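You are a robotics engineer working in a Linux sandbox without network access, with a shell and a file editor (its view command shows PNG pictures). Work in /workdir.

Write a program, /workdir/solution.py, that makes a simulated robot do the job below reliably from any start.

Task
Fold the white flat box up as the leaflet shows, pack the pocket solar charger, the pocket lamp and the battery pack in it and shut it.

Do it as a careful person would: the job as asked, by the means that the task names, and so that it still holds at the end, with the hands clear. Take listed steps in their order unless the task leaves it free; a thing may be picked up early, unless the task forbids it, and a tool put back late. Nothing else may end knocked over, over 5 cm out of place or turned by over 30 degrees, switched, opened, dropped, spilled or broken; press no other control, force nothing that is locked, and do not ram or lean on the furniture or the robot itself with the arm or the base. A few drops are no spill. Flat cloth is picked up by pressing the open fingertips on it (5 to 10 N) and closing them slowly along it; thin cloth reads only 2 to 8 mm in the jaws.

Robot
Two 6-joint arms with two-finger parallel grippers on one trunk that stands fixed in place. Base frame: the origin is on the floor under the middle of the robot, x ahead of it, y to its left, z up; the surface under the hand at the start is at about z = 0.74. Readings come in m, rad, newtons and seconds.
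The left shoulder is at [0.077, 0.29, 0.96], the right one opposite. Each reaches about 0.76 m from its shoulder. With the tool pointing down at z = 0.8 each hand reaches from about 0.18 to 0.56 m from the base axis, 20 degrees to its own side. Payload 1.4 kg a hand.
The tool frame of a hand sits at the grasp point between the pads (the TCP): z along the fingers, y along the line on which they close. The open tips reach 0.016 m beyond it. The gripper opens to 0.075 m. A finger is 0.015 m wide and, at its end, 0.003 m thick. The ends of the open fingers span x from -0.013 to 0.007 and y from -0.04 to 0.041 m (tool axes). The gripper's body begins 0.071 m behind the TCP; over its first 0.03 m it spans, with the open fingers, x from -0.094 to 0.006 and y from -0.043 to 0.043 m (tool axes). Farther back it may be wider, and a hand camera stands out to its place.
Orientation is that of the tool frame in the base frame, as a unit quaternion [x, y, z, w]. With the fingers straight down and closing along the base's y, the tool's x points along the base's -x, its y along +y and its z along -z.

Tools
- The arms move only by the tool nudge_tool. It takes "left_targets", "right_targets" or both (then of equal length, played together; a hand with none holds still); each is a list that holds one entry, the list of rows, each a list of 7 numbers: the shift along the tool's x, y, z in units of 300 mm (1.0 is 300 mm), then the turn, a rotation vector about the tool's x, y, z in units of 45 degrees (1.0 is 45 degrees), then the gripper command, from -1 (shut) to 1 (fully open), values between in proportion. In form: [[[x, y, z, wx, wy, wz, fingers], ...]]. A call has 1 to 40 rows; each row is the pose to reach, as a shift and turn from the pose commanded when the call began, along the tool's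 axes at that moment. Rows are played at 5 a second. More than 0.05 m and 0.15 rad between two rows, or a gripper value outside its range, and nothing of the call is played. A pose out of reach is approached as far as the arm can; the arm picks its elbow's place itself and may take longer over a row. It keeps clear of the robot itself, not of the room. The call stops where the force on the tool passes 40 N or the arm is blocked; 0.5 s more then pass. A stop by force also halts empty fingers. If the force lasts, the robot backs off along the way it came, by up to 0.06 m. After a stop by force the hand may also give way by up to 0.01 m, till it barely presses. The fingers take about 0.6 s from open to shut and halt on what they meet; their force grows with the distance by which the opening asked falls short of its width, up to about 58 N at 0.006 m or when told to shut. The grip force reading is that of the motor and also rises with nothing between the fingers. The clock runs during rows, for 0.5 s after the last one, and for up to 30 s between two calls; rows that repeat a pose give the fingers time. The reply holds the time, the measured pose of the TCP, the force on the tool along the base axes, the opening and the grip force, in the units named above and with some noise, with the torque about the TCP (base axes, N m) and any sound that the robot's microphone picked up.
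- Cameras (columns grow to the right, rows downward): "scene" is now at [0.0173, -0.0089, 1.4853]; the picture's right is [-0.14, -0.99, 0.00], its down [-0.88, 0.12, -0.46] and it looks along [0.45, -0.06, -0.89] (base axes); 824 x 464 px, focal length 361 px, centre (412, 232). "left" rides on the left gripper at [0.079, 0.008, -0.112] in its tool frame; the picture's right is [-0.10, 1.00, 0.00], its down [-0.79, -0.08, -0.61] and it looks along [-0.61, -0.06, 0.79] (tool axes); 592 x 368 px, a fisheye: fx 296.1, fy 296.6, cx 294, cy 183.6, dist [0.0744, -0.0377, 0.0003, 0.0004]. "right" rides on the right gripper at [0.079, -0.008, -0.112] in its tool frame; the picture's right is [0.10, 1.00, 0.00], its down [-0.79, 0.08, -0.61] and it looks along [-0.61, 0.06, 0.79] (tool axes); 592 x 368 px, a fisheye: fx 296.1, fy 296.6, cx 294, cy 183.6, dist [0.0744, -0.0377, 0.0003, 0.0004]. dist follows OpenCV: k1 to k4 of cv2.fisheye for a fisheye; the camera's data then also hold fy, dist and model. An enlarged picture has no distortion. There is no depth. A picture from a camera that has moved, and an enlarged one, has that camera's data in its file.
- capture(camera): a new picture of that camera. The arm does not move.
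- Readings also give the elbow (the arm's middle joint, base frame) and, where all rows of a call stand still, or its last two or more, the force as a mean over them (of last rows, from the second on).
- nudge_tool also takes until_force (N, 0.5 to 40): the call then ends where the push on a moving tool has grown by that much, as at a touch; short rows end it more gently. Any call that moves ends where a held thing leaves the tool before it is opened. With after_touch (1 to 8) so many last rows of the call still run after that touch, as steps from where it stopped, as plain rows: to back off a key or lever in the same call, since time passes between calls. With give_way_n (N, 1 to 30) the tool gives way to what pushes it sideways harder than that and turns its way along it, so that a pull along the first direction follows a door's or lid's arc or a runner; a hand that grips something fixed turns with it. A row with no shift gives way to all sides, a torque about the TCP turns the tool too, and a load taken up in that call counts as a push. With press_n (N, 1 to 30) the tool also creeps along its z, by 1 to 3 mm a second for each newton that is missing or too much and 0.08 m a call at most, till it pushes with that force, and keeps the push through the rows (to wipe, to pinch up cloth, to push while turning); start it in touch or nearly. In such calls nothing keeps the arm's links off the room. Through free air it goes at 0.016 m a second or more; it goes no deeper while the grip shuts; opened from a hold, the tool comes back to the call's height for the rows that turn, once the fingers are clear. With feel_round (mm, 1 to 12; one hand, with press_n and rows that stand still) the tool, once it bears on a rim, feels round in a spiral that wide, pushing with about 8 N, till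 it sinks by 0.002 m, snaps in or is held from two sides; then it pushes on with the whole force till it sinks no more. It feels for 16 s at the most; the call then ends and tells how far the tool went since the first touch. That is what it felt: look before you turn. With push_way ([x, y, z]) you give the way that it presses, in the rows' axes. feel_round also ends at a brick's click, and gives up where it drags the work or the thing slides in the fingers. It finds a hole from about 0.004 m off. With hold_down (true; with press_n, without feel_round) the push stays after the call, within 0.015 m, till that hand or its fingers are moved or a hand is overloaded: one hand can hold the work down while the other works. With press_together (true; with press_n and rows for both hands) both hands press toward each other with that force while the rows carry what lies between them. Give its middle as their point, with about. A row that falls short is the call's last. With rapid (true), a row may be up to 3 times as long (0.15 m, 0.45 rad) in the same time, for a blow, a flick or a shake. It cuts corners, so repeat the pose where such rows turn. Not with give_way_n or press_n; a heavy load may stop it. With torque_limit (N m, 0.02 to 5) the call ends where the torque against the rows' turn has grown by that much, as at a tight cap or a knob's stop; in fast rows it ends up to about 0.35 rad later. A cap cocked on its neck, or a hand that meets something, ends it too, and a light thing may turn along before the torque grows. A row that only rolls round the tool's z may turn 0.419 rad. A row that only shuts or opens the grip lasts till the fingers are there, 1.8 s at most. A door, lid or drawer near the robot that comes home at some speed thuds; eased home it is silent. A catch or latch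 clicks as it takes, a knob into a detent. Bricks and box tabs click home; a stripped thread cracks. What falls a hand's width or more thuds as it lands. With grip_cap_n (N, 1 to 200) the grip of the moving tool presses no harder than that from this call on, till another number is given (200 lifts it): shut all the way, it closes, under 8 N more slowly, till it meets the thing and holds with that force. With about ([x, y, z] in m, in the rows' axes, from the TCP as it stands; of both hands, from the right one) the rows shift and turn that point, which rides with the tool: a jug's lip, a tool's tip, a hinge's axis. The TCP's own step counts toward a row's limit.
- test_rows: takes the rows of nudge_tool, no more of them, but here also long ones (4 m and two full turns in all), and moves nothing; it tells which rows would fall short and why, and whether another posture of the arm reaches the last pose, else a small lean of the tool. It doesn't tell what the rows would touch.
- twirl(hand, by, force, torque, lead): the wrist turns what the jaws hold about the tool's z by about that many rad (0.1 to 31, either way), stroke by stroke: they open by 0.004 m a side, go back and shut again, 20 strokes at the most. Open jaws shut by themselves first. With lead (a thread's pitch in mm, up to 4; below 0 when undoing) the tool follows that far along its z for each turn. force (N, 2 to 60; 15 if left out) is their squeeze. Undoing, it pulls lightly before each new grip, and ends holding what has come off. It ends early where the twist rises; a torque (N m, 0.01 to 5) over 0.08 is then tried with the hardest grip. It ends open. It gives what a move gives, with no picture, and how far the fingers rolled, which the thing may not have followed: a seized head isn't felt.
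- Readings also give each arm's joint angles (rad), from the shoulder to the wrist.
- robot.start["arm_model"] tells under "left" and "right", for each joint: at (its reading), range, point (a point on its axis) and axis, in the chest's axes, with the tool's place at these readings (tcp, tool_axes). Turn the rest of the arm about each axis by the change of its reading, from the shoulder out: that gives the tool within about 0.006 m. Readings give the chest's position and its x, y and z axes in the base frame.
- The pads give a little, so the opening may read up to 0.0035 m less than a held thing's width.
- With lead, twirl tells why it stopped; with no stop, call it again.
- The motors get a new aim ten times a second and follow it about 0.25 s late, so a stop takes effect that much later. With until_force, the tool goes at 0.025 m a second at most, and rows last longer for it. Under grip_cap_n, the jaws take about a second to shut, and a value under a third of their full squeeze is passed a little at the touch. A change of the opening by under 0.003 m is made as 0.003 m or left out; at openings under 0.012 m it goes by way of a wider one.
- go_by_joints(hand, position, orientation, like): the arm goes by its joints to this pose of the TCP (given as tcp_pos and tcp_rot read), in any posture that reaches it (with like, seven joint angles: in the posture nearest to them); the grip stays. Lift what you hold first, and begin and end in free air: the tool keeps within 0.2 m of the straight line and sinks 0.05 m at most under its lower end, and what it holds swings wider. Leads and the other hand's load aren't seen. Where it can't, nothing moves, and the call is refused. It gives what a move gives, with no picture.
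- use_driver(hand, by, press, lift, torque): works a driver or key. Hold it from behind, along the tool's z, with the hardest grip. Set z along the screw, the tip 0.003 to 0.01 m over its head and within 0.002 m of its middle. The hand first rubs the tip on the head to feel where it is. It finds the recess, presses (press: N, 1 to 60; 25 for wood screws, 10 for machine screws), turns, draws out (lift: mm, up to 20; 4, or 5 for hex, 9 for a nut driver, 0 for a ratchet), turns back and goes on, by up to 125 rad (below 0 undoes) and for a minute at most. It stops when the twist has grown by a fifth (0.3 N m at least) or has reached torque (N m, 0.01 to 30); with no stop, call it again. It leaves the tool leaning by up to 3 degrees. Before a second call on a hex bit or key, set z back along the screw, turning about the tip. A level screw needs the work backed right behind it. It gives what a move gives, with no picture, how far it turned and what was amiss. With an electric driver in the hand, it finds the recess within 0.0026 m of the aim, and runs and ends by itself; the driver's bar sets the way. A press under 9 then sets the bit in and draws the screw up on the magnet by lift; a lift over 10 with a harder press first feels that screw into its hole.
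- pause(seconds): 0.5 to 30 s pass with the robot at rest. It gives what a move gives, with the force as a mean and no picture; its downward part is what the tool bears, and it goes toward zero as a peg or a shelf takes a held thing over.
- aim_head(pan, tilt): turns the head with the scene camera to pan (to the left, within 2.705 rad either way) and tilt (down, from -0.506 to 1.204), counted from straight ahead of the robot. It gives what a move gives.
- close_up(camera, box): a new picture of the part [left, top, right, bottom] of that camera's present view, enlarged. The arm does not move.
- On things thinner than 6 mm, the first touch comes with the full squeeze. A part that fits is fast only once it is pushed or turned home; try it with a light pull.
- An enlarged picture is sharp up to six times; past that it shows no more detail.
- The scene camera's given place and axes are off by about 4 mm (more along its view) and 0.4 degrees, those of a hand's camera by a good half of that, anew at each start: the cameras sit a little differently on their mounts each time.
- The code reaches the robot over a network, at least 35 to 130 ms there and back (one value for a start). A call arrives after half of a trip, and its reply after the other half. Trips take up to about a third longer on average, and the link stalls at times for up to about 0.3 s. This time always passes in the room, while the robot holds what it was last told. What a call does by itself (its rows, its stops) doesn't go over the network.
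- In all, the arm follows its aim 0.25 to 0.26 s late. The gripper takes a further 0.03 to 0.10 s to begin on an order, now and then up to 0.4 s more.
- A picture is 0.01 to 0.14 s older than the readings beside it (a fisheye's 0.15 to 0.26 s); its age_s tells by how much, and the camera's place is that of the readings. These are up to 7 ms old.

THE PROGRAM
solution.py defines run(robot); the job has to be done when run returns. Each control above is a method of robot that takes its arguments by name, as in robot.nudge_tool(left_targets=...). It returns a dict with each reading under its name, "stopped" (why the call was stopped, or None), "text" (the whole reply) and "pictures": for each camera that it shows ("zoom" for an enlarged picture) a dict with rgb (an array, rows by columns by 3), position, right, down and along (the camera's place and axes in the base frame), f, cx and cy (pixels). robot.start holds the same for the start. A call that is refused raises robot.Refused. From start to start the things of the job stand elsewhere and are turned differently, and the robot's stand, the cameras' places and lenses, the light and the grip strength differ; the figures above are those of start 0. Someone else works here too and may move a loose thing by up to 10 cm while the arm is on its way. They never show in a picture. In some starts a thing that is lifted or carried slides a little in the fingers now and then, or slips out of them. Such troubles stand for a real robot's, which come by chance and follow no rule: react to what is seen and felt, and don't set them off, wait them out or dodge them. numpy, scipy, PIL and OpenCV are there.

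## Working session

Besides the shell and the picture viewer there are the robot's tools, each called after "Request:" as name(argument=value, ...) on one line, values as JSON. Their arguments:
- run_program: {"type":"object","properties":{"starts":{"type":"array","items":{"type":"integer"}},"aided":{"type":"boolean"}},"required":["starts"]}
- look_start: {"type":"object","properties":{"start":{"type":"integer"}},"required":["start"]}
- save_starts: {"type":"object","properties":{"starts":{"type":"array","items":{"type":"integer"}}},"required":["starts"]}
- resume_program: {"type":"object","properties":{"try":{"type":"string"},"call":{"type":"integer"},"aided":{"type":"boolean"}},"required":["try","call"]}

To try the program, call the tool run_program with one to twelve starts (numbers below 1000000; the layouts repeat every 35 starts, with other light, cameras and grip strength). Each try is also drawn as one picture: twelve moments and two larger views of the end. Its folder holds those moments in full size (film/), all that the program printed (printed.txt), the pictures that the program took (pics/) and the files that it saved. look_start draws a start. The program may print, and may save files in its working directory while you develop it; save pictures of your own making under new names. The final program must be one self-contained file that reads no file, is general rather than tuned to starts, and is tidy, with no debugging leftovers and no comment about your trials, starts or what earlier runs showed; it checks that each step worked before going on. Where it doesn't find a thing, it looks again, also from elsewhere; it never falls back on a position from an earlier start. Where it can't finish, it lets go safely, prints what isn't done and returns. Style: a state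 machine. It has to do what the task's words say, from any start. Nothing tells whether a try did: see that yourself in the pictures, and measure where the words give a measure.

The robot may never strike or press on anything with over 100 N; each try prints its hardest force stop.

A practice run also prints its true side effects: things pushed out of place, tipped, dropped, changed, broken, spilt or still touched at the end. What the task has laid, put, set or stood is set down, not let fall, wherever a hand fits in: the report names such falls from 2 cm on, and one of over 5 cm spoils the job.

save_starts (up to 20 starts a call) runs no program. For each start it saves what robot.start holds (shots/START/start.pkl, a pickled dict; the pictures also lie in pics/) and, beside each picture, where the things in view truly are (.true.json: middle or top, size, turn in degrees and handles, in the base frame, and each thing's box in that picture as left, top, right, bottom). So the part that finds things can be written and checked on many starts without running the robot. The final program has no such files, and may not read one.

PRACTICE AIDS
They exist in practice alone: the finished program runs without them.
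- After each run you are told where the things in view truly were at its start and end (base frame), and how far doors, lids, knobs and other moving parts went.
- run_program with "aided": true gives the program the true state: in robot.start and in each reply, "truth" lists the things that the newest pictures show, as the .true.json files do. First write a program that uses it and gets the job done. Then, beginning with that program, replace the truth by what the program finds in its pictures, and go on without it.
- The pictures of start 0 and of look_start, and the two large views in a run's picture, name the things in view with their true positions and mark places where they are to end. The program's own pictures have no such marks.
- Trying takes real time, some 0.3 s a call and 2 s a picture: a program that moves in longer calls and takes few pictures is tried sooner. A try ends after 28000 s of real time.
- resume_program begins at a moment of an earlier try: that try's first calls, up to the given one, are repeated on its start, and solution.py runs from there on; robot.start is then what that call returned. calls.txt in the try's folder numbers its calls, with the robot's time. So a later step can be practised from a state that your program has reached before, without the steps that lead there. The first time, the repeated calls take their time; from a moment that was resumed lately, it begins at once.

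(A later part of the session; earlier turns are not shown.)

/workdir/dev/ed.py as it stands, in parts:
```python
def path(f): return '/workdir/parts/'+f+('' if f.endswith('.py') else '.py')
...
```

View /workdir/runs/143_start144/film.png

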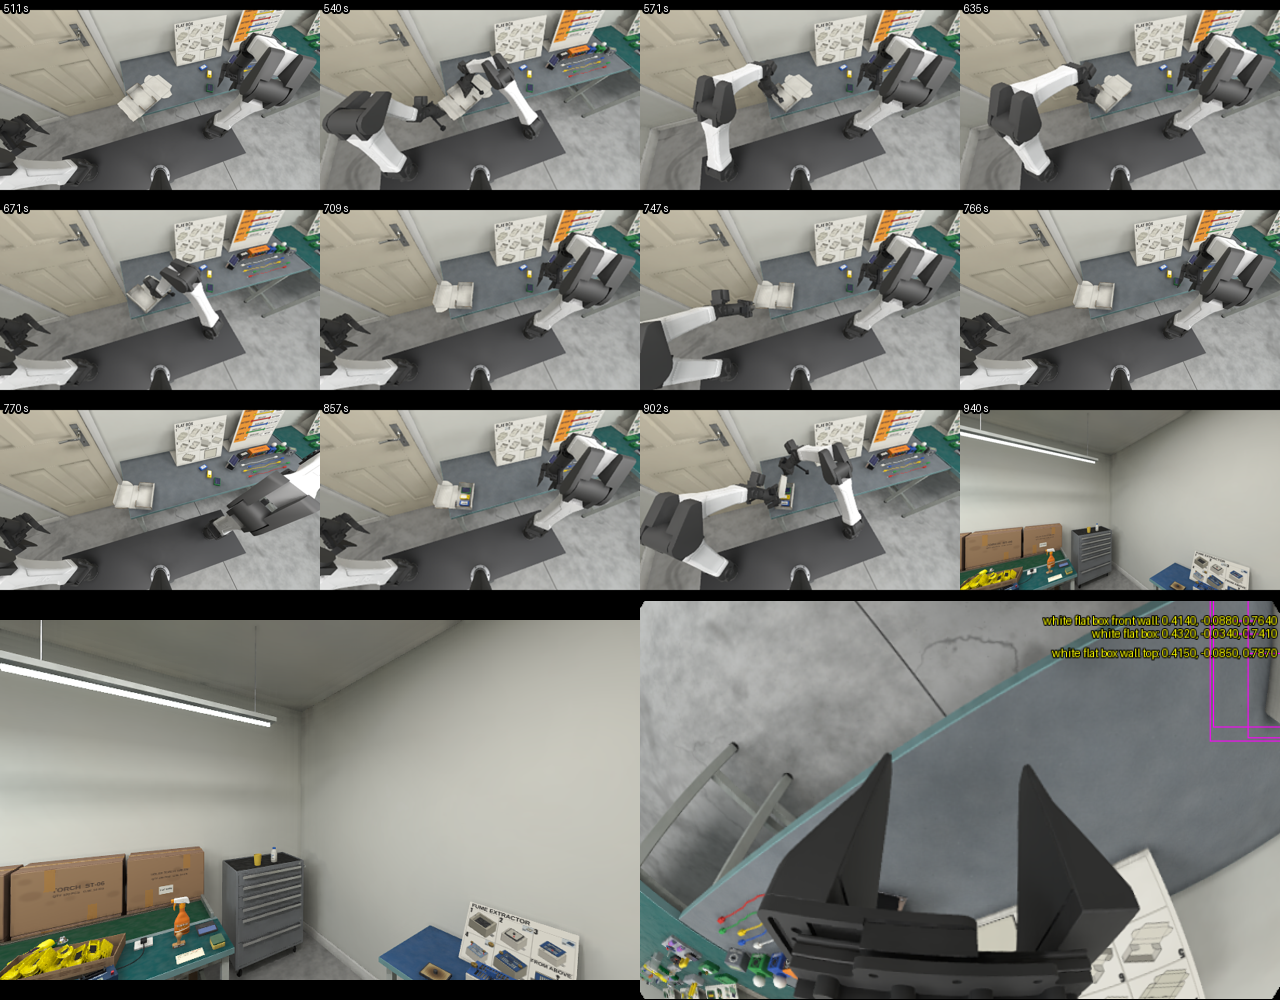

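```bash
cd /workdir; cat dev/sv.py; cat dev/sim.py; cat > solution.py <<'EOF'
import sys; sys.path.insert(0,'/workdir/dev')
from sv import *
EOF
python3 -c "import solution"
```

```text
"""survey only"""
from hz import *
class Rec:
    def __init__(s,robot): s.r=robot; s.log=[]; s.start=robot.start; s.Refused=robot.Refused
    def __getattr__(s,name):
        def f(**kw):
            r=getattr(s.r,name)(**kw); s.log.append((name,kw,r)); return r
        return f
def run(robot):
    r=Rec(robot); j=Job(r)
    try:
        j.survey(); j.inspect(); T={t['name']:t for x in [(0,0,r.start)]+r.log for t in x[2].get('truth') or []}
        from p1 import tf,TN
        print(j.eyes.box.pose-tf(T['white flat box']),*[(j.eyes.items[n].pose-tf(T[TN[n]])+(0,0,90))%(1e9,1e9,180)*(0,0,1)-(0,0,90)+(j.eyes.items[n].pose-tf(T[TN[n]]))*(1,1,0) for n in ITEMS],sum('pictures' in x[2] and len(x[2]['pictures']) for x in r.log))
    except Trouble as e: print('TROUBLE',e)
    finally:
        pickle.dump((r.start,r.log),open('log.pkl','wb')); robot.aim_head(pan=2.5,tilt=0)
"""offline run of the job on a recorded survey, with perfect execution"""
from hz import *
import glob,time,re
class Replay:
    class Refused(Exception): pass
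    def __init__(s,f): s.start,s.log=pickle.load(open(f,'rb')); s.i=0
    def __getattr__(s,name):
        def f(**kw):
            if name=='close_up':
                L=[(sum(abs(a-b) for a,b in zip(k['box'],kw['box'])),i) for i,(n,k,r) in enumerate(s.log) if n==name and i>=s.i-2]; return s.log[min(L)[1]][2]
            while s.log[s.i][0]!=name: s.i+=1
            s.i+=1; return s.log[s.i-1][2]
        return f
def logs():
    L={}
    for f in sorted(glob.glob('/workdir/runs/112*/log.pkl')+glob.glob('/workdir/runs/12[5-9]*/log.pkl')): L.setdefault(int(re.search(r'start(\d+)',f).group(1))%35,f)
    return dict(sorted(L.items()))
def surveyed(f):
    j=Job(Replay(f)); j.survey(); return j
def dryify(j,out):
    H,E=j.hands,j.eyes; H.rows=0; H.worst={}
    def move(ways,step=45):
        path={}
        for h,w in ways.items():
            if not w: continue
            a=H.arms[h]; cmds,st=a.plan(w,step); a.aim,a.q,a.heading=st; a.told=cmds[-1][:2]; a.gap=a.width=cmds[-1][2]
            a.read_p,a.read_R=a.chain(a.q)[:2]; a.read_q=a.q; path[h]=cmds
        n=max(map(len,path.values())); S={}; H.rows+=n+3
        for h,a in H.arms.items():
            c=path.get(h) or [(*a.told,0)]; c=c+c[-1:]*(n-len(c)); R=np.array([x[1] for x in c]); p=np.array([x[0] for x in c])+R@TIP
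            q,m,co=a.posture(p,R); S[h]=a.balls(p,R,40,co); x=(E.room.distance(S[h][:,:17])-Arm.RADII[:17]).min()
            if h in path and x<0: out.append('!room%s%.0f'%(h[0],x))
        d=apart(S['left'],S['right']).min()
        if d<0: out.append('!arms%.0f'%d)
    def settle(h): H.rows+=7
    def wait(t): H.rows+=5*t
    def play(beats,w,check=None):
        H.clicked=True; Hands.play(H,[Beat(*b.ways,b.step,b.settle,b.wait,None,np.inf,b.leave,b.clicked) for b in beats],w)
        for b in beats:
            if b.jaws and b.jaws[0]>20: H.arms[w].width=b.jaws[0]+3
    def move2(ways,step=45):
        w={h:a.width for h,a in H.arms.items()}; g={h:a.gap for h,a in H.arms.items()}; move(ways,step)
        for h,a in H.arms.items():
            if a.gap==g[h]: a.width=w[h]
    H.move,H.settle,H.wait,H.play=move2,settle,wait,play
    def find_box(guesses,free): E.angles=guesses[0]
    E.find_box=find_box; E.spot=lambda *a:[]; E.confirm_box=lambda:None; E.confirm_item=lambda n,c:E.items[n]
    j.uncalibrated=[]
def simulate(f,verbose=False,noise=0):
    j=surveyed(f); out=[]; dryify(j,out); state=j.choose; t0=time.time(); j.trace=[]; rng=np.random.default_rng(noise)
    try:
        while state:
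            name=state.__name__; box=j.eyes.box; items=dict(j.eyes.items)
            if name=='haul': out.append('H%s(%.0f,%.0f,%.0f)'%(j.task.worker[0],*j.path[-1]))
            if name=='shift': out.append('S%s%d:%s(%.0f,%.0f)'%(j.task.worker[0],j.task.grip.slant(),j.item[0],*j.target.pose[:2]))
            if name in('fold','pack'): out.append('%s%.0f'%(''.join(w[0] for w in j.step.name.split()[-2:] if w!='the'),j.planner.ease(j.task,box.pose)[0]))
            if name in('haul','shift','fold','pack'): j.trace.append((out[-1],box,dict(j.eyes.angles),items))
            state=state()
            if name in('haul','fold'):
                if noise: j.eyes.box_lies_at(Frame(*(j.eyes.box.pose+rng.normal(0,(3,3,1.2)))))
        ok=all(s.done(j.eyes) for st in j.stages for s in st)
    except Trouble as e: out.append('TROUBLE in %s: %s'%(state.__name__,e)); ok=False
    j.trace.append(('end',j.eyes.box,j.eyes.angles,dict(j.eyes.items)))
    return j,'%s %.0fs cpu%.0f %s'%('ok' if ok else 'FAIL',j.hands.rows/5,time.time()-t0,' '.join(out))
def base(j):
    v=j.eyes.view(j.eyes.wide); R=j.eyes.room; im=sample(v.rgb,v.pixels(PLAN)).copy(); h=(R.space==0).sum(-1)*20
    im[R.taken]=im[R.taken]*0.4+np.stack([150+0*h,h*0.5,0*h],-1)[R.taken]; im[abs(R.inside)<6]=(0,255,0); return im
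def film(j,name,k=2):
    b=base(j); ims=[]
    for tag,box,angles,items in j.trace:
        im=cv2.resize(b//2,None,fx=k,fy=k)
        for o in outlines(angles).values(): cv2.polylines(im,[np.int32(cells(box.outer(o))*k)],True,(255,255,255))
        for n,f in items.items(): paint_hull(im,cells(f.outer(block(ITEMS[n].size)))*k,tuple(255*c for c in ITEMS[n].colour))
        im=im[50*k:190*k,60*k:280*k][::-1,::-1].copy(); cv2.putText(im,tag,(2,14),0,0.5,(0,255,255)); ims.append(im)
    while len(ims)%4: ims.append(ims[0]*0)
    cv2.imwrite(name,np.vstack([np.hstack(ims[i:i+4]) for i in range(0,len(ims),4)])[:,:,::-1])
def one(a):
    j,txt=simulate(logs()[a[0]],noise=a[1]); film(j,'/workdir/pics/plan%d.png'%a[0]); return '%d %s'%(a[0],txt)
if __name__=='__main__':
    from multiprocessing import Pool
    noise=int(os.environ.get('N',0)); cv2.setNumThreads(1)
    with Pool(2) as p:
        for t in p.imap(one,[(k,noise) for k in (list(map(int,sys.argv[1:])) or logs())]): print(t,flush=True)
```

Request:
run_program(starts=[118,119,120,121,122,123,124,125,126,127,128], aided=true)

```text
start 118: the program ran to its end; ended at 17 s after 13 calls; force stops 0; side effects: none; picture: runs/144_start118/film.png
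truly, at the start (base frame, m): white flat box middle [0.486, -0.004, 0.741], turned 99.0 degrees; pocket solar charger middle [0.274, 0.141, 0.748], turned -154.0 degrees; white flat box inside top [0.484, -0.004, 0.743], turned 99.0 degrees; pocket lamp middle [0.38, 0.198, 0.749], turned 78.0 degrees; battery pack middle [0.519, 0.233, 0.749], turned -55.0 degrees; white flat box lid flap middle [0.266, -0.04, 0.741], turned to 0.0 degrees (shut 90.0, open 0.0); white flat box right back ear middle [0.389, 0.101, 0.741], turned to 0.0 degrees (shut 90.0, open 0.0); white flat box lid middle [0.335, -0.028, 0.741], turned to -0.0 degrees (shut 90.0, open 0.0); white flat box right side middle [0.467, 0.114, 0.741], turned to 0.0 degrees (shut 90.0, open 0.0); white flat box left lid wing middle [0.349, -0.136, 0.741], turned to 0.0 degrees (shut 90.0, open 0.0); white flat box right lid wing middle [0.315, 0.078, 0.741], turned to 0.0 degrees (shut 90.0, open 0.0); white flat box back wall middle [0.408, -0.016, 0.741], turned to -0.0 degrees (shut 90.0, open 0.0); white flat box right front ear middle [0.547, 0.127, 0.741], turned to -0.0 degrees (shut 90.0, open 0.0); white flat box left back ear middle [0.427, -0.134, 0.741], turned to 0.0 degrees (shut 90.0, open 0.0); white flat box left side middle [0.505, -0.121, 0.741], turned to 0.0 degrees (shut 90.0, open 0.0); white flat box front wall middle [0.564, 0.009, 0.741], turned to -0.0 degrees (shut 90.0, open 0.0)
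truly, at the end (base frame, m): white flat box middle [0.486, -0.004, 0.741], turned 99.0 degrees; pocket solar charger middle [0.274, 0.141, 0.748], turned -154.0 degrees; white flat box inside top [0.484, -0.004, 0.743], turned 99.0 degrees; pocket lamp middle [0.38, 0.198, 0.749], turned 78.0 degrees; battery pack middle [0.519, 0.233, 0.749], turned -55.0 degrees; red plug middle [0.277, -0.682, 0.746], turned 0.0 degrees; green plug middle [0.307, -0.747, 0.746], turned 0.0 degrees; box leaflet middle [0.583, -0.397, 0.873], turned -86.0 degrees; white flat box left lid wing middle [0.349, -0.136, 0.741], turned to 0.0 degrees (shut 90.0, open 0.0); white flat box left back ear middle [0.427, -0.134, 0.741], turned to 0.0 degrees (shut 90.0, open 0.0); white flat box right back ear middle [0.389, 0.101, 0.741], turned to 0.0 degrees (shut 90.0, open 0.0); white flat box right lid wing middle [0.315, 0.078, 0.741], turned to 0.0 degrees (shut 90.0, open 0.0)
truly, parts that move: white flat box lid flap turns from 90 (shut) to 0 (open) degrees: 0 at the start, 0 to 0 on the way, 0 at the end; white flat box right back ear turns from 90 (shut) to 0 (open) degrees: 0 at the start, 0 to 0 on the way, 0 at the end; white flat box lid turns from 90 (shut) to 0 (open) degrees: -0 at the start, -0 to -0 on the way, -0 at the end; white flat box right side turns from 90 (shut) to 0 (open) degrees: 0 at the start, 0 to 0 on the way, 0 at the end; white flat box left lid wing turns from 90 (shut) to 0 (open) degrees: 0 at the start, 0 to 0 on the way, 0 at the end; white flat box right lid wing turns from 90 (shut) to 0 (open) degrees: 0 at the start, 0 to 0 on the way, 0 at the end; white flat box back wall turns from 90 (shut) to 0 (open) degrees: -0 at the start, -0 to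 -0 on the way, -0 at the end; white flat box right front ear turns from 90 (shut) to 0 (open) degrees: -0 at the start, -0 to -0 on the way, -0 at the end
[-2.5  5.   0.3] [-3.4  4.3 -0.7] [-2.4  3.9 -0.2] [-2.9  5.   0.2] 8

start 119: the program ran to its end; ended at 16 s after 13 calls; force stops 0; side effects: none; picture: runs/144_start119/film.png
truly, at the start (base frame, m): white flat box middle [0.433, -0.074, 0.741], turned 169.0 degrees; pocket solar charger middle [0.441, 0.149, 0.748], turned 108.0 degrees; white flat box inside top [0.432, -0.076, 0.743], turned 169.0 degrees; pocket lamp middle [0.321, 0.172, 0.749], turned 86.0 degrees; battery pack middle [0.638, 0.182, 0.749], turned -38.0 degrees; white flat box right back ear middle [0.3, -0.128, 0.741], turned to 0.0 degrees (shut 90.0, open 0.0); white flat box right front ear middle [0.332, 0.029, 0.741], turned to -0.0 degrees (shut 90.0, open 0.0); white flat box right side middle [0.316, -0.051, 0.741], turned to 0.0 degrees (shut 90.0, open 0.0); white flat box right lid wing middle [0.296, -0.206, 0.741], turned to 0.0 degrees (shut 90.0, open 0.0); white flat box inner wall middle [0.458, 0.054, 0.741], turned to -0.0 degrees (shut 90.0, open 0.0); white flat box back wall middle [0.417, -0.152, 0.741], turned to -0.0 degrees (shut 90.0, open 0.0); white flat box wall top middle [0.453, 0.029, 0.741], turned to -0.0 degrees (shut 90.0, open 0.0); white flat box lid middle [0.402, -0.224, 0.741], turned to -0.0 degrees (shut 90.0, open 0.0); white flat box front wall middle [0.448, 0.004, 0.741], turned to -0.0 degrees (shut 90.0, open 0.0); white flat box lid flap middle [0.389, -0.293, 0.741], turned to 0.0 degrees (shut 90.0, open 0.0); white flat box left back ear middle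 [0.534, -0.175, 0.741], turned to 0.0 degrees (shut 90.0, open 0.0)
truly, at the end (base frame, m): white flat box middle [0.433, -0.074, 0.741], turned 169.0 degrees; pocket solar charger middle [0.441, 0.149, 0.748], turned 108.0 degrees; white flat box inside top [0.432, -0.076, 0.743], turned 169.0 degrees; pocket lamp middle [0.321, 0.172, 0.749], turned 86.0 degrees; battery pack middle [0.638, 0.182, 0.749], turned -38.0 degrees; white flat box lid flap middle [0.389, -0.293, 0.741], turned to 0.0 degrees (shut 90.0, open 0.0); white flat box right lid wing middle [0.296, -0.206, 0.741], turned to 0.0 degrees (shut 90.0, open 0.0); white flat box lid middle [0.402, -0.224, 0.741], turned to -0.0 degrees (shut 90.0, open 0.0); white plug middle [0.447, -0.747, 0.746], turned 0.0 degrees; white flat box left lid wing middle [0.508, -0.248, 0.741], turned to 0.0 degrees (shut 90.0, open 0.0); white flat box right back ear middle [0.3, -0.128, 0.741], turned to 0.0 degrees (shut 90.0, open 0.0); white flat box back wall middle [0.417, -0.152, 0.741], turned to -0.0 degrees (shut 90.0, open 0.0); box leaflet middle [0.653, -0.424, 0.873], turned -101.0 degrees
truly, parts that move: white flat box right back ear turns from 90 (shut) to 0 (open) degrees: 0 at the start, 0 to 0 on the way, 0 at the end; white flat box right front ear turns from 90 (shut) to 0 (open) degrees: -0 at the start, -0 to -0 on the way, -0 at the end; white flat box right side turns from 90 (shut) to 0 (open) degrees: 0 at the start, 0 to 0 on the way, 0 at the end; white flat box right lid wing turns from 90 (shut) to 0 (open) degrees: 0 at the start, 0 to 0 on the way, 0 at the end; white flat box inner wall turns from 90 (shut) to 0 (open) degrees: -0 at the start, -0 to -0 on the way, -0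 at the end; white flat box back wall turns from 90 (shut) to 0 (open) degrees: -0 at the start, -0 to -0 on the way, -0 at the end; white flat box wall top turns from 90 (shut) to 0 (open) degrees: -0 at the start, -0 to -0 on the way, -0 at the end; white flat box lid turns from 90 (shut) to 0 (open) degrees: -0 at the start, -0 to -0 on the way, -0 at the end
[ 3.  -3.5 -0.2] [ 1.8 -5.3 -1.2] [ 1.9 -5.9  0.4] [ 4.1 -3.9 -1.1] 8

start 120: the program ran to its end; ended at 17 s after 12 calls; force stops 0; side effects: none; picture: runs/144_start120/film.png
truly, at the start (base frame, m): white flat box middle [0.345, -0.11, 0.741], turned -82.0 degrees; pocket solar charger middle [0.302, 0.13, 0.748], turned -12.0 degrees; white flat box inside top [0.347, -0.109, 0.743], turned -82.0 degrees; pocket lamp middle [0.395, 0.128, 0.749], turned -162.0 degrees; battery pack middle [0.541, 0.074, 0.749], turned -117.0 degrees; white flat box left side middle [0.328, 0.008, 0.741], turned to 0.0 degrees (shut 90.0, open 0.0); white flat box left back ear middle [0.406, 0.019, 0.741], turned to 0.0 degrees (shut 90.0, open 0.0); white flat box left front ear middle [0.247, -0.003, 0.741], turned to -0.0 degrees (shut 90.0, open 0.0); white flat box front wall middle [0.266, -0.121, 0.741], turned to -0.0 degrees (shut 90.0, open 0.0); white flat box wall top middle [0.241, -0.124, 0.741], turned to -0.0 degrees (shut 90.0, open 0.0); white flat box inner wall middle [0.216, -0.128, 0.741], turned to -0.0 degrees (shut 90.0, open 0.0); white flat box right front ear middle [0.281, -0.239, 0.741], turned to -0.0 degrees (shut 90.0, open 0.0); white flat box left lid wing middle [0.484, 0.019, 0.741], turned to 0.0 degrees (shut 90.0, open 0.0); white flat box right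 side middle [0.362, -0.228, 0.741], turned to 0.0 degrees (shut 90.0, open 0.0); white flat box back wall middle [0.423, -0.099, 0.741], turned to -0.0 degrees (shut 90.0, open 0.0); white flat box right back ear middle [0.439, -0.216, 0.741], turned to 0.0 degrees (shut 90.0, open 0.0)
truly, at the end (base frame, m): white flat box middle [0.345, -0.11, 0.741], turned -82.0 degrees; pocket solar charger middle [0.302, 0.13, 0.748], turned -12.0 degrees; white flat box inside top [0.347, -0.109, 0.743], turned -82.0 degrees; pocket lamp middle [0.395, 0.128, 0.749], turned -162.0 degrees; battery pack middle [0.541, 0.074, 0.749], turned -117.0 degrees; white flat box right front ear middle [0.281, -0.239, 0.741], turned to -0.0 degrees (shut 90.0, open 0.0); white flat box right side middle [0.362, -0.228, 0.741], turned to 0.0 degrees (shut 90.0, open 0.0); box leaflet middle [0.587, -0.485, 0.873], turned -85.0 degrees; red plug middle [0.277, -0.782, 0.746], turned 0.0 degrees; white flat box right back ear middle [0.439, -0.216, 0.741], turned to 0.0 degrees (shut 90.0, open 0.0); yellow plug middle [0.337, -0.777, 0.746], turned 0.0 degrees; white flat box inner wall middle [0.216, -0.128, 0.741], turned to -0.0 degrees (shut 90.0, open 0.0); white flat box wall top middle [0.241, -0.124, 0.741], turned to -0.0 degrees (shut 90.0, open 0.0); white flat box front wall middle [0.266, -0.121, 0.741], turned to -0.0 degrees (shut 90.0, open 0.0); green plug middle [0.307, -0.847, 0.746], turned 0.0 degrees; white flat box right lid wing middle [0.514, -0.195, 0.741], turned to 0.0 degrees (shut 90.0, open 0.0)
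truly, parts that move: white flat box left side turns from 90 (shut) to 0 (open) degrees: 0 at the start, 0 to 0 on the way, 0 at the end; white flat box left back ear turns from 90 (shut) to 0 (open) degrees: 0 at the start, 0 to 0 on the way, 0 at the end; white flat box left front ear turns from 90 (shut) to 0 (open) degrees: -0 at the start, -0 to -0 on the way, -0 at the end; white flat box front wall turns from 90 (shut) to 0 (open) degrees: -0 at the start, -0 to -0 on the way, -0 at the end; white flat box wall top turns from 90 (shut) to 0 (open) degrees: -0 at the start, -0 to -0 on the way, -0 at the end; white flat box inner wall turns from 90 (shut) to 0 (open) degrees: -0 at the start, -0 to -0 on the way, -0 at the end; white flat box right front ear turns from 90 (shut) to 0 (open) degrees: -0 at the start, -0 to -0 on the way, -0 at the end; white flat box left lid wing turns from 90 (shut) to 0 (open) degrees: 0 at the start, 0 to 0 on the way, 0 at the end
[-4.  -2.5  0.2] [-4.7 -3.1  0.2] [-5.2 -2.9  0.4] [-3.1 -2.3  0.8] 7

start 121: the program ran to its end; ended at 18 s after 13 calls; force stops 0; side effects: none; picture: runs/144_start121/film.png
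truly, at the start (base frame, m): white flat box middle [0.44, -0.086, 0.741], turned 150.0 degrees; pocket solar charger middle [0.249, 0.091, 0.748], turned -83.0 degrees; white flat box inside top [0.439, -0.088, 0.743], turned 150.0 degrees; pocket lamp middle [0.355, 0.171, 0.749], turned -170.0 degrees; battery pack middle [0.469, 0.128, 0.749], turned -107.0 degrees; white flat box right back ear middle [0.297, -0.096, 0.741], turned to 0.0 degrees (shut 90.0, open 0.0); white flat box right lid wing middle [0.269, -0.169, 0.741], turned to 0.0 degrees (shut 90.0, open 0.0); white flat box back wall middle [0.401, -0.155, 0.741], turned to -0.0 degrees (shut 90.0, open 0.0); white flat box right side middle [0.336, -0.028, 0.741], turned to 0.0 degrees (shut 90.0, open 0.0); white flat box lid middle [0.364, -0.22, 0.741], turned to -0.0 degrees (shut 90.0, open 0.0); white flat box lid flap middle [0.33, -0.28, 0.741], turned to 0.0 degrees (shut 90.0, open 0.0); white flat box right front ear middle [0.376, 0.043, 0.741], turned to -0.0 degrees (shut 90.0, open 0.0); white flat box front wall middle [0.479, -0.017, 0.741], turned to -0.0 degrees (shut 90.0, open 0.0); white flat box left lid wing middle [0.457, -0.275, 0.741], turned to 0.0 degrees (shut 90.0, open 0.0); white flat box left back ear middle [0.504, -0.213, 0.741], turned to 0.0 degrees (shut 90.0, open 0.0); white flat box wall top middle [0.491, 0.005, 0.741], turned to -0.0 degrees (shut 90.0, open 0.0)
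truly, at the end (base frame, m): white flat box middle [0.44, -0.086, 0.741], turned 150.0 degrees; pocket solar charger middle [0.249, 0.091, 0.748], turned -83.0 degrees; white flat box inside top [0.439, -0.088, 0.743], turned 150.0 degrees; pocket lamp middle [0.355, 0.171, 0.749], turned -170.0 degrees; battery pack middle [0.469, 0.128, 0.749], turned -107.0 degrees; white flat box lid flap middle [0.33, -0.28, 0.741], turned to 0.0 degrees (shut 90.0, open 0.0); yellow plug middle [0.287, -0.727, 0.746], turned 0.0 degrees; red plug middle [0.227, -0.732, 0.746], turned 0.0 degrees; white flat box lid middle [0.364, -0.22, 0.741], turned to -0.0 degrees (shut 90.0, open 0.0); white flat box left lid wing middle [0.457, -0.275, 0.741], turned to 0.0 degrees (shut 90.0, open 0.0); box leaflet middle [0.593, -0.47, 0.873], turned -88.0 degrees; white flat box right lid wing middle [0.269, -0.169, 0.741], turned to 0.0 degrees (shut 90.0, open 0.0); green plug middle [0.257, -0.797, 0.746], turned 0.0 degrees; blue plug middle [0.317, -0.792, 0.746], turned 0.0 degrees; white flat box back wall middle [0.401, -0.155, 0.741], turned to -0.0 degrees (shut 90.0, open 0.0); white flat box left back ear middle [0.504, -0.213, 0.741], turned to 0.0 degrees (shut 90.0, open 0.0)
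truly, parts that move: white flat box right back ear turns from 90 (shut) to 0 (open) degrees: 0 at the start, 0 to 0 on the way, 0 at the end; white flat box right lid wing turns from 90 (shut) to 0 (open) degrees: 0 at the start, 0 to 0 on the way, 0 at the end; white flat box back wall turns from 90 (shut) to 0 (open) degrees: -0 at the start, -0 to -0 on the way, -0 at the end; white flat box right side turns from 90 (shut) to 0 (open) degrees: 0 at the start, 0 to 0 on the way, 0 at the end; white flat box lid turns from 90 (shut) to 0 (open) degrees: -0 at the start, -0 to -0 on the way, -0 at the end; white flat box lid flap turns from 90 (shut) to 0 (open) degrees: 0 at the start, 0 to 0 on the way, 0 at the end; white flat box right front ear turns from 90 (shut) to 0 (open) degrees: -0 at the start, -0 to -0 on the way, -0 at the end; white flat box front wall turns from 90 (shut) to 0 (open) degrees: -0 at the start, -0 to -0 on the way, -0 at the end
[-1.5 -2.   0.3] [-0.9 -1.2 -0.6] [-1.3 -2.9 -0.2] [-0.3 -2.7  0.2] 8

start 122: the program ran to its end; ended at 17 s after 13 calls; force stops 0; side effects: none; picture: runs/144_start122/film.png
truly, at the start (base frame, m): white flat box middle [0.476, -0.129, 0.741], turned -80.0 degrees; pocket solar charger middle [0.294, 0.102, 0.748], turned 91.0 degrees; white flat box inside top [0.477, -0.129, 0.743], turned -80.0 degrees; pocket lamp middle [0.392, 0.116, 0.749], turned -95.0 degrees; battery pack middle [0.489, 0.117, 0.749], turned -159.0 degrees; white flat box inner wall middle [0.347, -0.151, 0.741], turned to -0.0 degrees (shut 90.0, open 0.0); white flat box wall top middle [0.372, -0.147, 0.741], turned to -0.0 degrees (shut 90.0, open 0.0); white flat box front wall middle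 [0.398, -0.142, 0.741], turned to -0.0 degrees (shut 90.0, open 0.0); white flat box left front ear middle [0.375, -0.026, 0.741], turned to -0.0 degrees (shut 90.0, open 0.0); white flat box left side middle [0.456, -0.012, 0.741], turned to 0.0 degrees (shut 90.0, open 0.0); white flat box right front ear middle [0.415, -0.26, 0.741], turned to -0.0 degrees (shut 90.0, open 0.0); white flat box right side middle [0.496, -0.247, 0.741], turned to 0.0 degrees (shut 90.0, open 0.0); white flat box back wall middle [0.554, -0.116, 0.741], turned to -0.0 degrees (shut 90.0, open 0.0); white flat box left back ear middle [0.533, 0.001, 0.741], turned to 0.0 degrees (shut 90.0, open 0.0); white flat box right back ear middle [0.573, -0.233, 0.741], turned to 0.0 degrees (shut 90.0, open 0.0); white flat box lid middle [0.627, -0.103, 0.741], turned to -0.0 degrees (shut 90.0, open 0.0)
truly, at the end (base frame, m): white flat box middle [0.476, -0.129, 0.741], turned -80.0 degrees; pocket solar charger middle [0.294, 0.102, 0.748], turned 91.0 degrees; white flat box inside top [0.477, -0.129, 0.743], turned -80.0 degrees; pocket lamp middle [0.392, 0.116, 0.749], turned -95.0 degrees; battery pack middle [0.489, 0.117, 0.749], turned -159.0 degrees; white flat box right front ear middle [0.415, -0.26, 0.741], turned to -0.0 degrees (shut 90.0, open 0.0); box leaflet middle [0.596, -0.475, 0.873], turned -85.0 degrees; red plug middle [0.277, -0.782, 0.746], turned 0.0 degrees; yellow plug middle [0.337, -0.777, 0.746], turned 0.0 degrees; white flat box inner wall middle [0.347, -0.151, 0.741], turned to -0.0 degrees (shut 90.0, open 0.0); white flat box right side middle [0.496, -0.247, 0.741], turned to 0.0 degrees (shut 90.0, open 0.0); white flat box wall top middle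 [0.372, -0.147, 0.741], turned to -0.0 degrees (shut 90.0, open 0.0); white flat box front wall middle [0.398, -0.142, 0.741], turned to -0.0 degrees (shut 90.0, open 0.0); white plug middle [0.397, -0.797, 0.746], turned 0.0 degrees; green plug middle [0.307, -0.847, 0.746], turned 0.0 degrees; white flat box right back ear middle [0.573, -0.233, 0.741], turned to 0.0 degrees (shut 90.0, open 0.0)
truly, parts that move: white flat box inner wall turns from 90 (shut) to 0 (open) degrees: -0 at the start, -0 to -0 on the way, -0 at the end; white flat box wall top turns from 90 (shut) to 0 (open) degrees: -0 at the start, -0 to -0 on the way, -0 at the end; white flat box front wall turns from 90 (shut) to 0 (open) degrees: -0 at the start, -0 to -0 on the way, -0 at the end; white flat box left front ear turns from 90 (shut) to 0 (open) degrees: -0 at the start, -0 to -0 on the way, -0 at the end; white flat box left side turns from 90 (shut) to 0 (open) degrees: 0 at the start, 0 to 0 on the way, 0 at the end; white flat box right front ear turns from 90 (shut) to 0 (open) degrees: -0 at the start, -0 to -0 on the way, -0 at the end; white flat box right side turns from 90 (shut) to 0 (open) degrees: 0 at the start, 0 to 0 on the way, 0 at the end; white flat box back wall turns from 90 (shut) to 0 (open) degrees: -0 at the start, -0 to -0 on the way, -0 at the end
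[ 7.5 -5.5 -0.3] [ 8.5 -5.1 -0.2] [ 8.6 -6.3 -0.2] [ 6.6 -5.8  1.2] 8

start 123: the program ran to its end; ended at 18 s after 13 calls; force stops 0; side effects: none; picture: runs/144_start123/film.png
truly, at the start (base frame, m): white flat box middle [0.495, -0.134, 0.741], turned -98.0 degrees; pocket solar charger middle [0.273, 0.127, 0.748], turned 144.0 degrees; white flat box inside top [0.496, -0.134, 0.743], turned -98.0 degrees; pocket lamp middle [0.341, 0.042, 0.749], turned 85.0 degrees; battery pack middle [0.542, 0.073, 0.749], turned 59.0 degrees; white flat box inner wall middle [0.365, -0.116, 0.741], turned to -0.0 degrees (shut 90.0, open 0.0); white flat box left front ear middle [0.43, -0.005, 0.741], turned to -0.0 degrees (shut 90.0, open 0.0); white flat box wall top middle [0.391, -0.12, 0.741], turned to -0.0 degrees (shut 90.0, open 0.0); white flat box front wall middle [0.416, -0.123, 0.741], turned to -0.0 degrees (shut 90.0, open 0.0); white flat box right front ear middle [0.397, -0.241, 0.741], turned to -0.0 degrees (shut 90.0, open 0.0); white flat box left side middle [0.511, -0.016, 0.741], turned to 0.0 degrees (shut 90.0, open 0.0); white flat box right side middle [0.478, -0.252, 0.741], turned to 0.0 degrees (shut 90.0, open 0.0); white flat box left back ear middle [0.589, -0.027, 0.741], turned to 0.0 degrees (shut 90.0, open 0.0); white flat box back wall middle [0.573, -0.145, 0.741], turned to -0.0 degrees (shut 90.0, open 0.0); white flat box right back ear middle [0.556, -0.263, 0.741], turned to 0.0 degrees (shut 90.0, open 0.0)
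truly, at the end (base frame, m): white flat box middle [0.495, -0.134, 0.741], turned -98.0 degrees; pocket solar charger middle [0.273, 0.127, 0.748], turned 144.0 degrees; white flat box inside top [0.496, -0.134, 0.743], turned -98.0 degrees; pocket lamp middle [0.341, 0.042, 0.749], turned 85.0 degrees; battery pack middle [0.542, 0.073, 0.749], turned 59.0 degrees; white flat box right front ear middle [0.397, -0.241, 0.741], turned to -0.0 degrees (shut 90.0, open 0.0); box leaflet middle [0.58, -0.518, 0.873], turned -95.0 degrees; white flat box right side middle [0.478, -0.252, 0.741], turned to 0.0 degrees (shut 90.0, open 0.0); red plug middle [0.277, -0.782, 0.746], turned 0.0 degrees; white flat box right back ear middle [0.556, -0.263, 0.741], turned to 0.0 degrees (shut 90.0, open 0.0); white flat box inner wall middle [0.365, -0.116, 0.741], turned to -0.0 degrees (shut 90.0, open 0.0); white flat box wall top middle [0.391, -0.12, 0.741], turned to -0.0 degrees (shut 90.0, open 0.0); white flat box front wall middle [0.416, -0.123, 0.741], turned to -0.0 degrees (shut 90.0, open 0.0); green plug middle [0.307, -0.847, 0.746], turned 0.0 degrees
truly, parts that move: white flat box inner wall turns from 90 (shut) to 0 (open) degrees: -0 at the start, -0 to -0 on the way, -0 at the end; white flat box left front ear turns from 90 (shut) to 0 (open) degrees: -0 at the start, -0 to -0 on the way, -0 at the end; white flat box wall top turns from 90 (shut) to 0 (open) degrees: -0 at the start, -0 to -0 on the way, -0 at the end; white flat box front wall turns from 90 (shut) to 0 (open) degrees: -0 at the start, -0 to -0 on the way, -0 at the end; white flat box right front ear turns from 90 (shut) to 0 (open) degrees: -0 at the start, -0 to -0 on the way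, -0 at the end; white flat box left side turns from 90 (shut) to 0 (open) degrees: 0 at the start, 0 to 0 on the way, 0 at the end; white flat box right side turns from 90 (shut) to 0 (open) degrees: 0 at the start, 0 to 0 on the way, 0 at the end; white flat box left back ear turns from 90 (shut) to 0 (open) degrees: 0 at the start, 0 to 0 on the way, 0 at the end
[5. 7. 0.] [5.3 7.5 0.1] [ 6.1  7.4 -0.6] [ 6.7  6.9 -0.4] 8

start 124: the program ran to its end; ended at 16 s after 12 calls; force stops 0; side effects: none; picture: runs/144_start124/film.png
truly, at the start (base frame, m): white flat box middle [0.328, -0.108, 0.741], turned -80.0 degrees; pocket solar charger middle [0.268, 0.148, 0.748], turned -6.0 degrees; white flat box inside top [0.33, -0.108, 0.743], turned -80.0 degrees; pocket lamp middle [0.346, 0.199, 0.749], turned -90.0 degrees; battery pack middle [0.451, 0.167, 0.749], turned -110.0 degrees; white flat box front wall middle [0.25, -0.122, 0.741], turned to -0.0 degrees (shut 90.0, open 0.0); white flat box wall top middle [0.224, -0.126, 0.741], turned to -0.0 degrees (shut 90.0, open 0.0); white flat box left front ear middle [0.227, -0.005, 0.741], turned to -0.0 degrees (shut 90.0, open 0.0); white flat box left side middle [0.308, 0.009, 0.741], turned to 0.0 degrees (shut 90.0, open 0.0); white flat box inner wall middle [0.199, -0.13, 0.741], turned to -0.0 degrees (shut 90.0, open 0.0); white flat box back wall middle [0.406, -0.095, 0.741], turned to -0.0 degrees (shut 90.0, open 0.0); white flat box left back ear middle [0.386, 0.022, 0.741], turned to 0.0 degrees (shut 90.0, open 0.0); white flat box right front ear middle [0.267, -0.239, 0.741], turned to -0.0 degrees (shut 90.0, open 0.0); white flat box right side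 middle [0.348, -0.226, 0.741], turned to 0.0 degrees (shut 90.0, open 0.0); white flat box left lid wing middle [0.464, 0.024, 0.741], turned to 0.0 degrees (shut 90.0, open 0.0); white flat box lid middle [0.479, -0.083, 0.741], turned to -0.0 degrees (shut 90.0, open 0.0)
truly, at the end (base frame, m): white flat box middle [0.328, -0.108, 0.741], turned -80.0 degrees; pocket solar charger middle [0.268, 0.148, 0.748], turned -6.0 degrees; white flat box inside top [0.33, -0.108, 0.743], turned -80.0 degrees; pocket lamp middle [0.346, 0.199, 0.749], turned -90.0 degrees; battery pack middle [0.451, 0.167, 0.749], turned -110.0 degrees; white flat box right front ear middle [0.267, -0.239, 0.741], turned to -0.0 degrees (shut 90.0, open 0.0); box leaflet middle [0.545, -0.482, 0.873], turned -81.0 degrees; white flat box right side middle [0.348, -0.226, 0.741], turned to 0.0 degrees (shut 90.0, open 0.0); yellow plug middle [0.287, -0.727, 0.746], turned 0.0 degrees; red plug middle [0.227, -0.732, 0.746], turned 0.0 degrees; white flat box right back ear middle [0.426, -0.212, 0.741], turned to 0.0 degrees (shut 90.0, open 0.0); green plug middle [0.257, -0.797, 0.746], turned 0.0 degrees; white flat box inner wall middle [0.199, -0.13, 0.741], turned to -0.0 degrees (shut 90.0, open 0.0); blue plug middle [0.317, -0.792, 0.746], turned 0.0 degrees; white flat box wall top middle [0.224, -0.126, 0.741], turned to -0.0 degrees (shut 90.0, open 0.0); white flat box front wall middle [0.25, -0.122, 0.741], turned to -0.0 degrees (shut 90.0, open 0.0)
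truly, parts that move: white flat box front wall turns from 90 (shut) to 0 (open) degrees: -0 at the start, -0 to -0 on the way, -0 at the end; white flat box wall top turns from 90 (shut) to 0 (open) degrees: -0 at the start, -0 to -0 on the way, -0 at the end; white flat box left front ear turns from 90 (shut) to 0 (open) degrees: -0 at the start, -0 to -0 on the way, -0 at the end; white flat box left side turns from 90 (shut) to 0 (open) degrees: 0 at the start, 0 to 0 on the way, 0 at the end; white flat box inner wall turns from 90 (shut) to 0 (open) degrees: -0 at the start, -0 to -0 on the way, -0 at the end; white flat box back wall turns from 90 (shut) to 0 (open) degrees: -0 at the start, -0 to -0 on the way, -0 at the end; white flat box left back ear turns from 90 (shut) to 0 (open) degrees: 0 at the start, 0 to 0 on the way, 0 at the end; white flat box right front ear turns from 90 (shut) to 0 (open) degrees: -0 at the start, -0 to -0 on the way, -0 at the end
[13.5 -4.  -0.5] [14.1 -3.9 -0.1] [13.9 -4.5 -0.9] [13.6 -4.7  0.1] 7

start 125: the program ran to its end; ended at 17 s after 13 calls; force stops 0; side effects: none; picture: runs/144_start125/film.png
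truly, at the start (base frame, m): white flat box middle [0.362, -0.137, 0.741], turned -78.0 degrees; pocket solar charger middle [0.254, 0.185, 0.748], turned -105.0 degrees; white flat box inside top [0.364, -0.137, 0.743], turned -78.0 degrees; pocket lamp middle [0.325, 0.086, 0.749], turned -114.0 degrees; battery pack middle [0.48, 0.14, 0.749], turned 65.0 degrees; white flat box front wall middle [0.285, -0.153, 0.741], turned to -0.0 degrees (shut 90.0, open 0.0); white flat box wall top middle [0.26, -0.159, 0.741], turned to -0.0 degrees (shut 90.0, open 0.0); white flat box inner wall middle [0.235, -0.164, 0.741], turned to -0.0 degrees (shut 90.0, open 0.0); white flat box left front ear middle [0.258, -0.037, 0.741], turned to -0.0 degrees (shut 90.0, open 0.0); white flat box left side middle [0.338, -0.021, 0.741], turned to 0.0 degrees (shut 90.0, open 0.0); white flat box right front ear middle [0.307, -0.27, 0.741], turned to -0.0 degrees (shut 90.0, open 0.0); white flat box back wall middle [0.44, -0.121, 0.741], turned to -0.0 degrees (shut 90.0, open 0.0); white flat box right side middle [0.387, -0.254, 0.741], turned to 0.0 degrees (shut 90.0, open 0.0); white flat box left back ear middle [0.415, -0.005, 0.741], turned to 0.0 degrees (shut 90.0, open 0.0); white flat box right back ear middle [0.464, -0.238, 0.741], turned to 0.0 degrees (shut 90.0, open 0.0); white flat box lid middle [0.513, -0.106, 0.741], turned to -0.0 degrees (shut 90.0, open 0.0)
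truly, at the end (base frame, m): white flat box middle [0.362, -0.137, 0.741], turned -78.0 degrees; pocket solar charger middle [0.254, 0.185, 0.748], turned -105.0 degrees; white flat box inside top [0.364, -0.137, 0.743], turned -78.0 degrees; pocket lamp middle [0.325, 0.086, 0.749], turned -114.0 degrees; battery pack middle [0.48, 0.14, 0.749], turned 65.0 degrees; white flat box right front ear middle [0.307, -0.27, 0.741], turned to -0.0 degrees (shut 90.0, open 0.0); white flat box right side middle [0.387, -0.254, 0.741], turned to 0.0 degrees (shut 90.0, open 0.0); yellow plug middle [0.287, -0.727, 0.746], turned 0.0 degrees; red plug middle [0.227, -0.732, 0.746], turned 0.0 degrees; box leaflet middle [0.583, -0.469, 0.873], turned -86.0 degrees; white flat box inner wall middle [0.235, -0.164, 0.741], turned to -0.0 degrees (shut 90.0, open 0.0); white flat box wall top middle [0.26, -0.159, 0.741], turned to -0.0 degrees (shut 90.0, open 0.0); white flat box right back ear middle [0.464, -0.238, 0.741], turned to 0.0 degrees (shut 90.0, open 0.0); white flat box front wall middle [0.285, -0.153, 0.741], turned to -0.0 degrees (shut 90.0, open 0.0); green plug middle [0.257, -0.797, 0.746], turned 0.0 degrees; white flat box right lid wing middle [0.537, -0.212, 0.741], turned to 0.0 degrees (shut 90.0, open 0.0)
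truly, parts that move: white flat box front wall turns from 90 (shut) to 0 (open) degrees: -0 at the start, -0 to -0 on the way, -0 at the end; white flat box wall top turns from 90 (shut) to 0 (open) degrees: -0 at the start, -0 to -0 on the way, -0 at the end; white flat box inner wall turns from 90 (shut) to 0 (open) degrees: -0 at the start, -0 to -0 on the way, -0 at the end; white flat box left front ear turns from 90 (shut) to 0 (open) degrees: -0 at the start, -0 to -0 on the way, -0 at the end; white flat box left side turns from 90 (shut) to 0 (open) degrees: 0 at the start, 0 to 0 on the way, 0 at the end; white flat box right front ear turns from 90 (shut) to 0 (open) degrees: -0 at the start, -0 to -0 on the way, -0 at the end; white flat box back wall turns from 90 (shut) to 0 (open) degrees: -0 at the start, -0 to -0 on the way, -0 at the end; white flat box right side turns from 90 (shut) to 0 (open) degrees: 0 at the start, 0 to 0 on the way, 0 at the end
[ 5.   1.  -0.3] [ 4.2 -0.   0.5] [ 4.3  0.6 -0.4] [ 3.6  0.5 -1. ] 8

start 126: the program ran to its end; ended at 18 s after 13 calls; force stops 0; side effects: none; picture: runs/144_start126/film.png
truly, at the start (base frame, m): white flat box middle [0.497, -0.145, 0.741], turned -110.0 degrees; pocket solar charger middle [0.247, 0.071, 0.748], turned -17.0 degrees; white flat box inside top [0.498, -0.145, 0.743], turned -110.0 degrees; pocket lamp middle [0.399, 0.063, 0.749], turned 104.0 degrees; battery pack middle [0.492, 0.086, 0.749], turned 54.0 degrees; white flat box inner wall middle [0.374, -0.1, 0.741], turned to 0.0 degrees (shut 90.0, open 0.0); white flat box wall top middle [0.398, -0.109, 0.741], turned to -0.0 degrees (shut 90.0, open 0.0); white flat box front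 wall middle [0.422, -0.118, 0.741], turned to -0.0 degrees (shut 90.0, open 0.0); white flat box right front ear middle [0.379, -0.228, 0.741], turned to -0.0 degrees (shut 90.0, open 0.0); white flat box left front ear middle [0.461, -0.005, 0.741], turned to -0.0 degrees (shut 90.0, open 0.0); white flat box right side middle [0.456, -0.257, 0.741], turned to 0.0 degrees (shut 90.0, open 0.0); white flat box left side middle [0.537, -0.033, 0.741], turned to 0.0 degrees (shut 90.0, open 0.0); white flat box back wall middle [0.571, -0.172, 0.741], turned to 0.0 degrees (shut 90.0, open 0.0); white flat box right back ear middle [0.53, -0.283, 0.741], turned to 0.0 degrees (shut 90.0, open 0.0); white flat box left back ear middle [0.611, -0.06, 0.741], turned to 0.0 degrees (shut 90.0, open 0.0); white flat box lid middle [0.641, -0.197, 0.742], turned to 0.0 degrees (shut 90.0, open 0.0)
truly, at the end (base frame, m): white flat box middle [0.497, -0.145, 0.741], turned -110.0 degrees; pocket solar charger middle [0.247, 0.071, 0.748], turned -17.0 degrees; white flat box inside top [0.498, -0.145, 0.743], turned -110.0 degrees; pocket lamp middle [0.399, 0.063, 0.749], turned 104.0 degrees; battery pack middle [0.492, 0.086, 0.749], turned 54.0 degrees; white flat box right front ear middle [0.379, -0.228, 0.741], turned to -0.0 degrees (shut 90.0, open 0.0); white flat box right side middle [0.456, -0.257, 0.741], turned to 0.0 degrees (shut 90.0, open 0.0); box leaflet middle [0.592, -0.572, 0.873], turned -89.0 degrees; white flat box right back ear middle [0.53, -0.283, 0.741], turned to 0.0 degrees (shut 90.0, open 0.0); red plug middle [0.277, -0.832, 0.746], turned 0.0 degrees; yellow plug middle [0.337, -0.827, 0.746], turned 0.0 degrees; white flat box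 inner wall middle [0.374, -0.1, 0.741], turned to 0.0 degrees (shut 90.0, open 0.0); white flat box wall top middle [0.398, -0.109, 0.741], turned to -0.0 degrees (shut 90.0, open 0.0); white flat box front wall middle [0.422, -0.118, 0.741], turned to -0.0 degrees (shut 90.0, open 0.0); white flat box right lid wing middle [0.606, -0.3, 0.742], turned to 0.0 degrees (shut 90.0, open 0.0)
truly, parts that move: white flat box inner wall turns from 90 (shut) to 0 (open) degrees: 0 at the start, 0 to 0 on the way, 0 at the end; white flat box wall top turns from 90 (shut) to 0 (open) degrees: -0 at the start, -0 to -0 on the way, -0 at the end; white flat box front wall turns from 90 (shut) to 0 (open) degrees: -0 at the start, -0 to -0 on the way, -0 at the end; white flat box right front ear turns from 90 (shut) to 0 (open) degrees: -0 at the start, -0 to -0 on the way, -0 at the end; white flat box left front ear turns from 90 (shut) to 0 (open) degrees: -0 at the start, -0 to -0 on the way, -0 at the end; white flat box right side turns from 90 (shut) to 0 (open) degrees: 0 at the start, 0 to 0 on the way, 0 at the end; white flat box left side turns from 90 (shut) to 0 (open) degrees: 0 at the start, 0 to 0 on the way, 0 at the end; white flat box back wall turns from 90 (shut) to 0 (open) degrees: 0 at the start, 0 to 0 on the way, 0 at the end
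[-2.  -6.  -0.3] [-0.8 -5.9  0.5] [-1.2 -6.1 -0.3] [-0.6 -6.6 -0.5] 8

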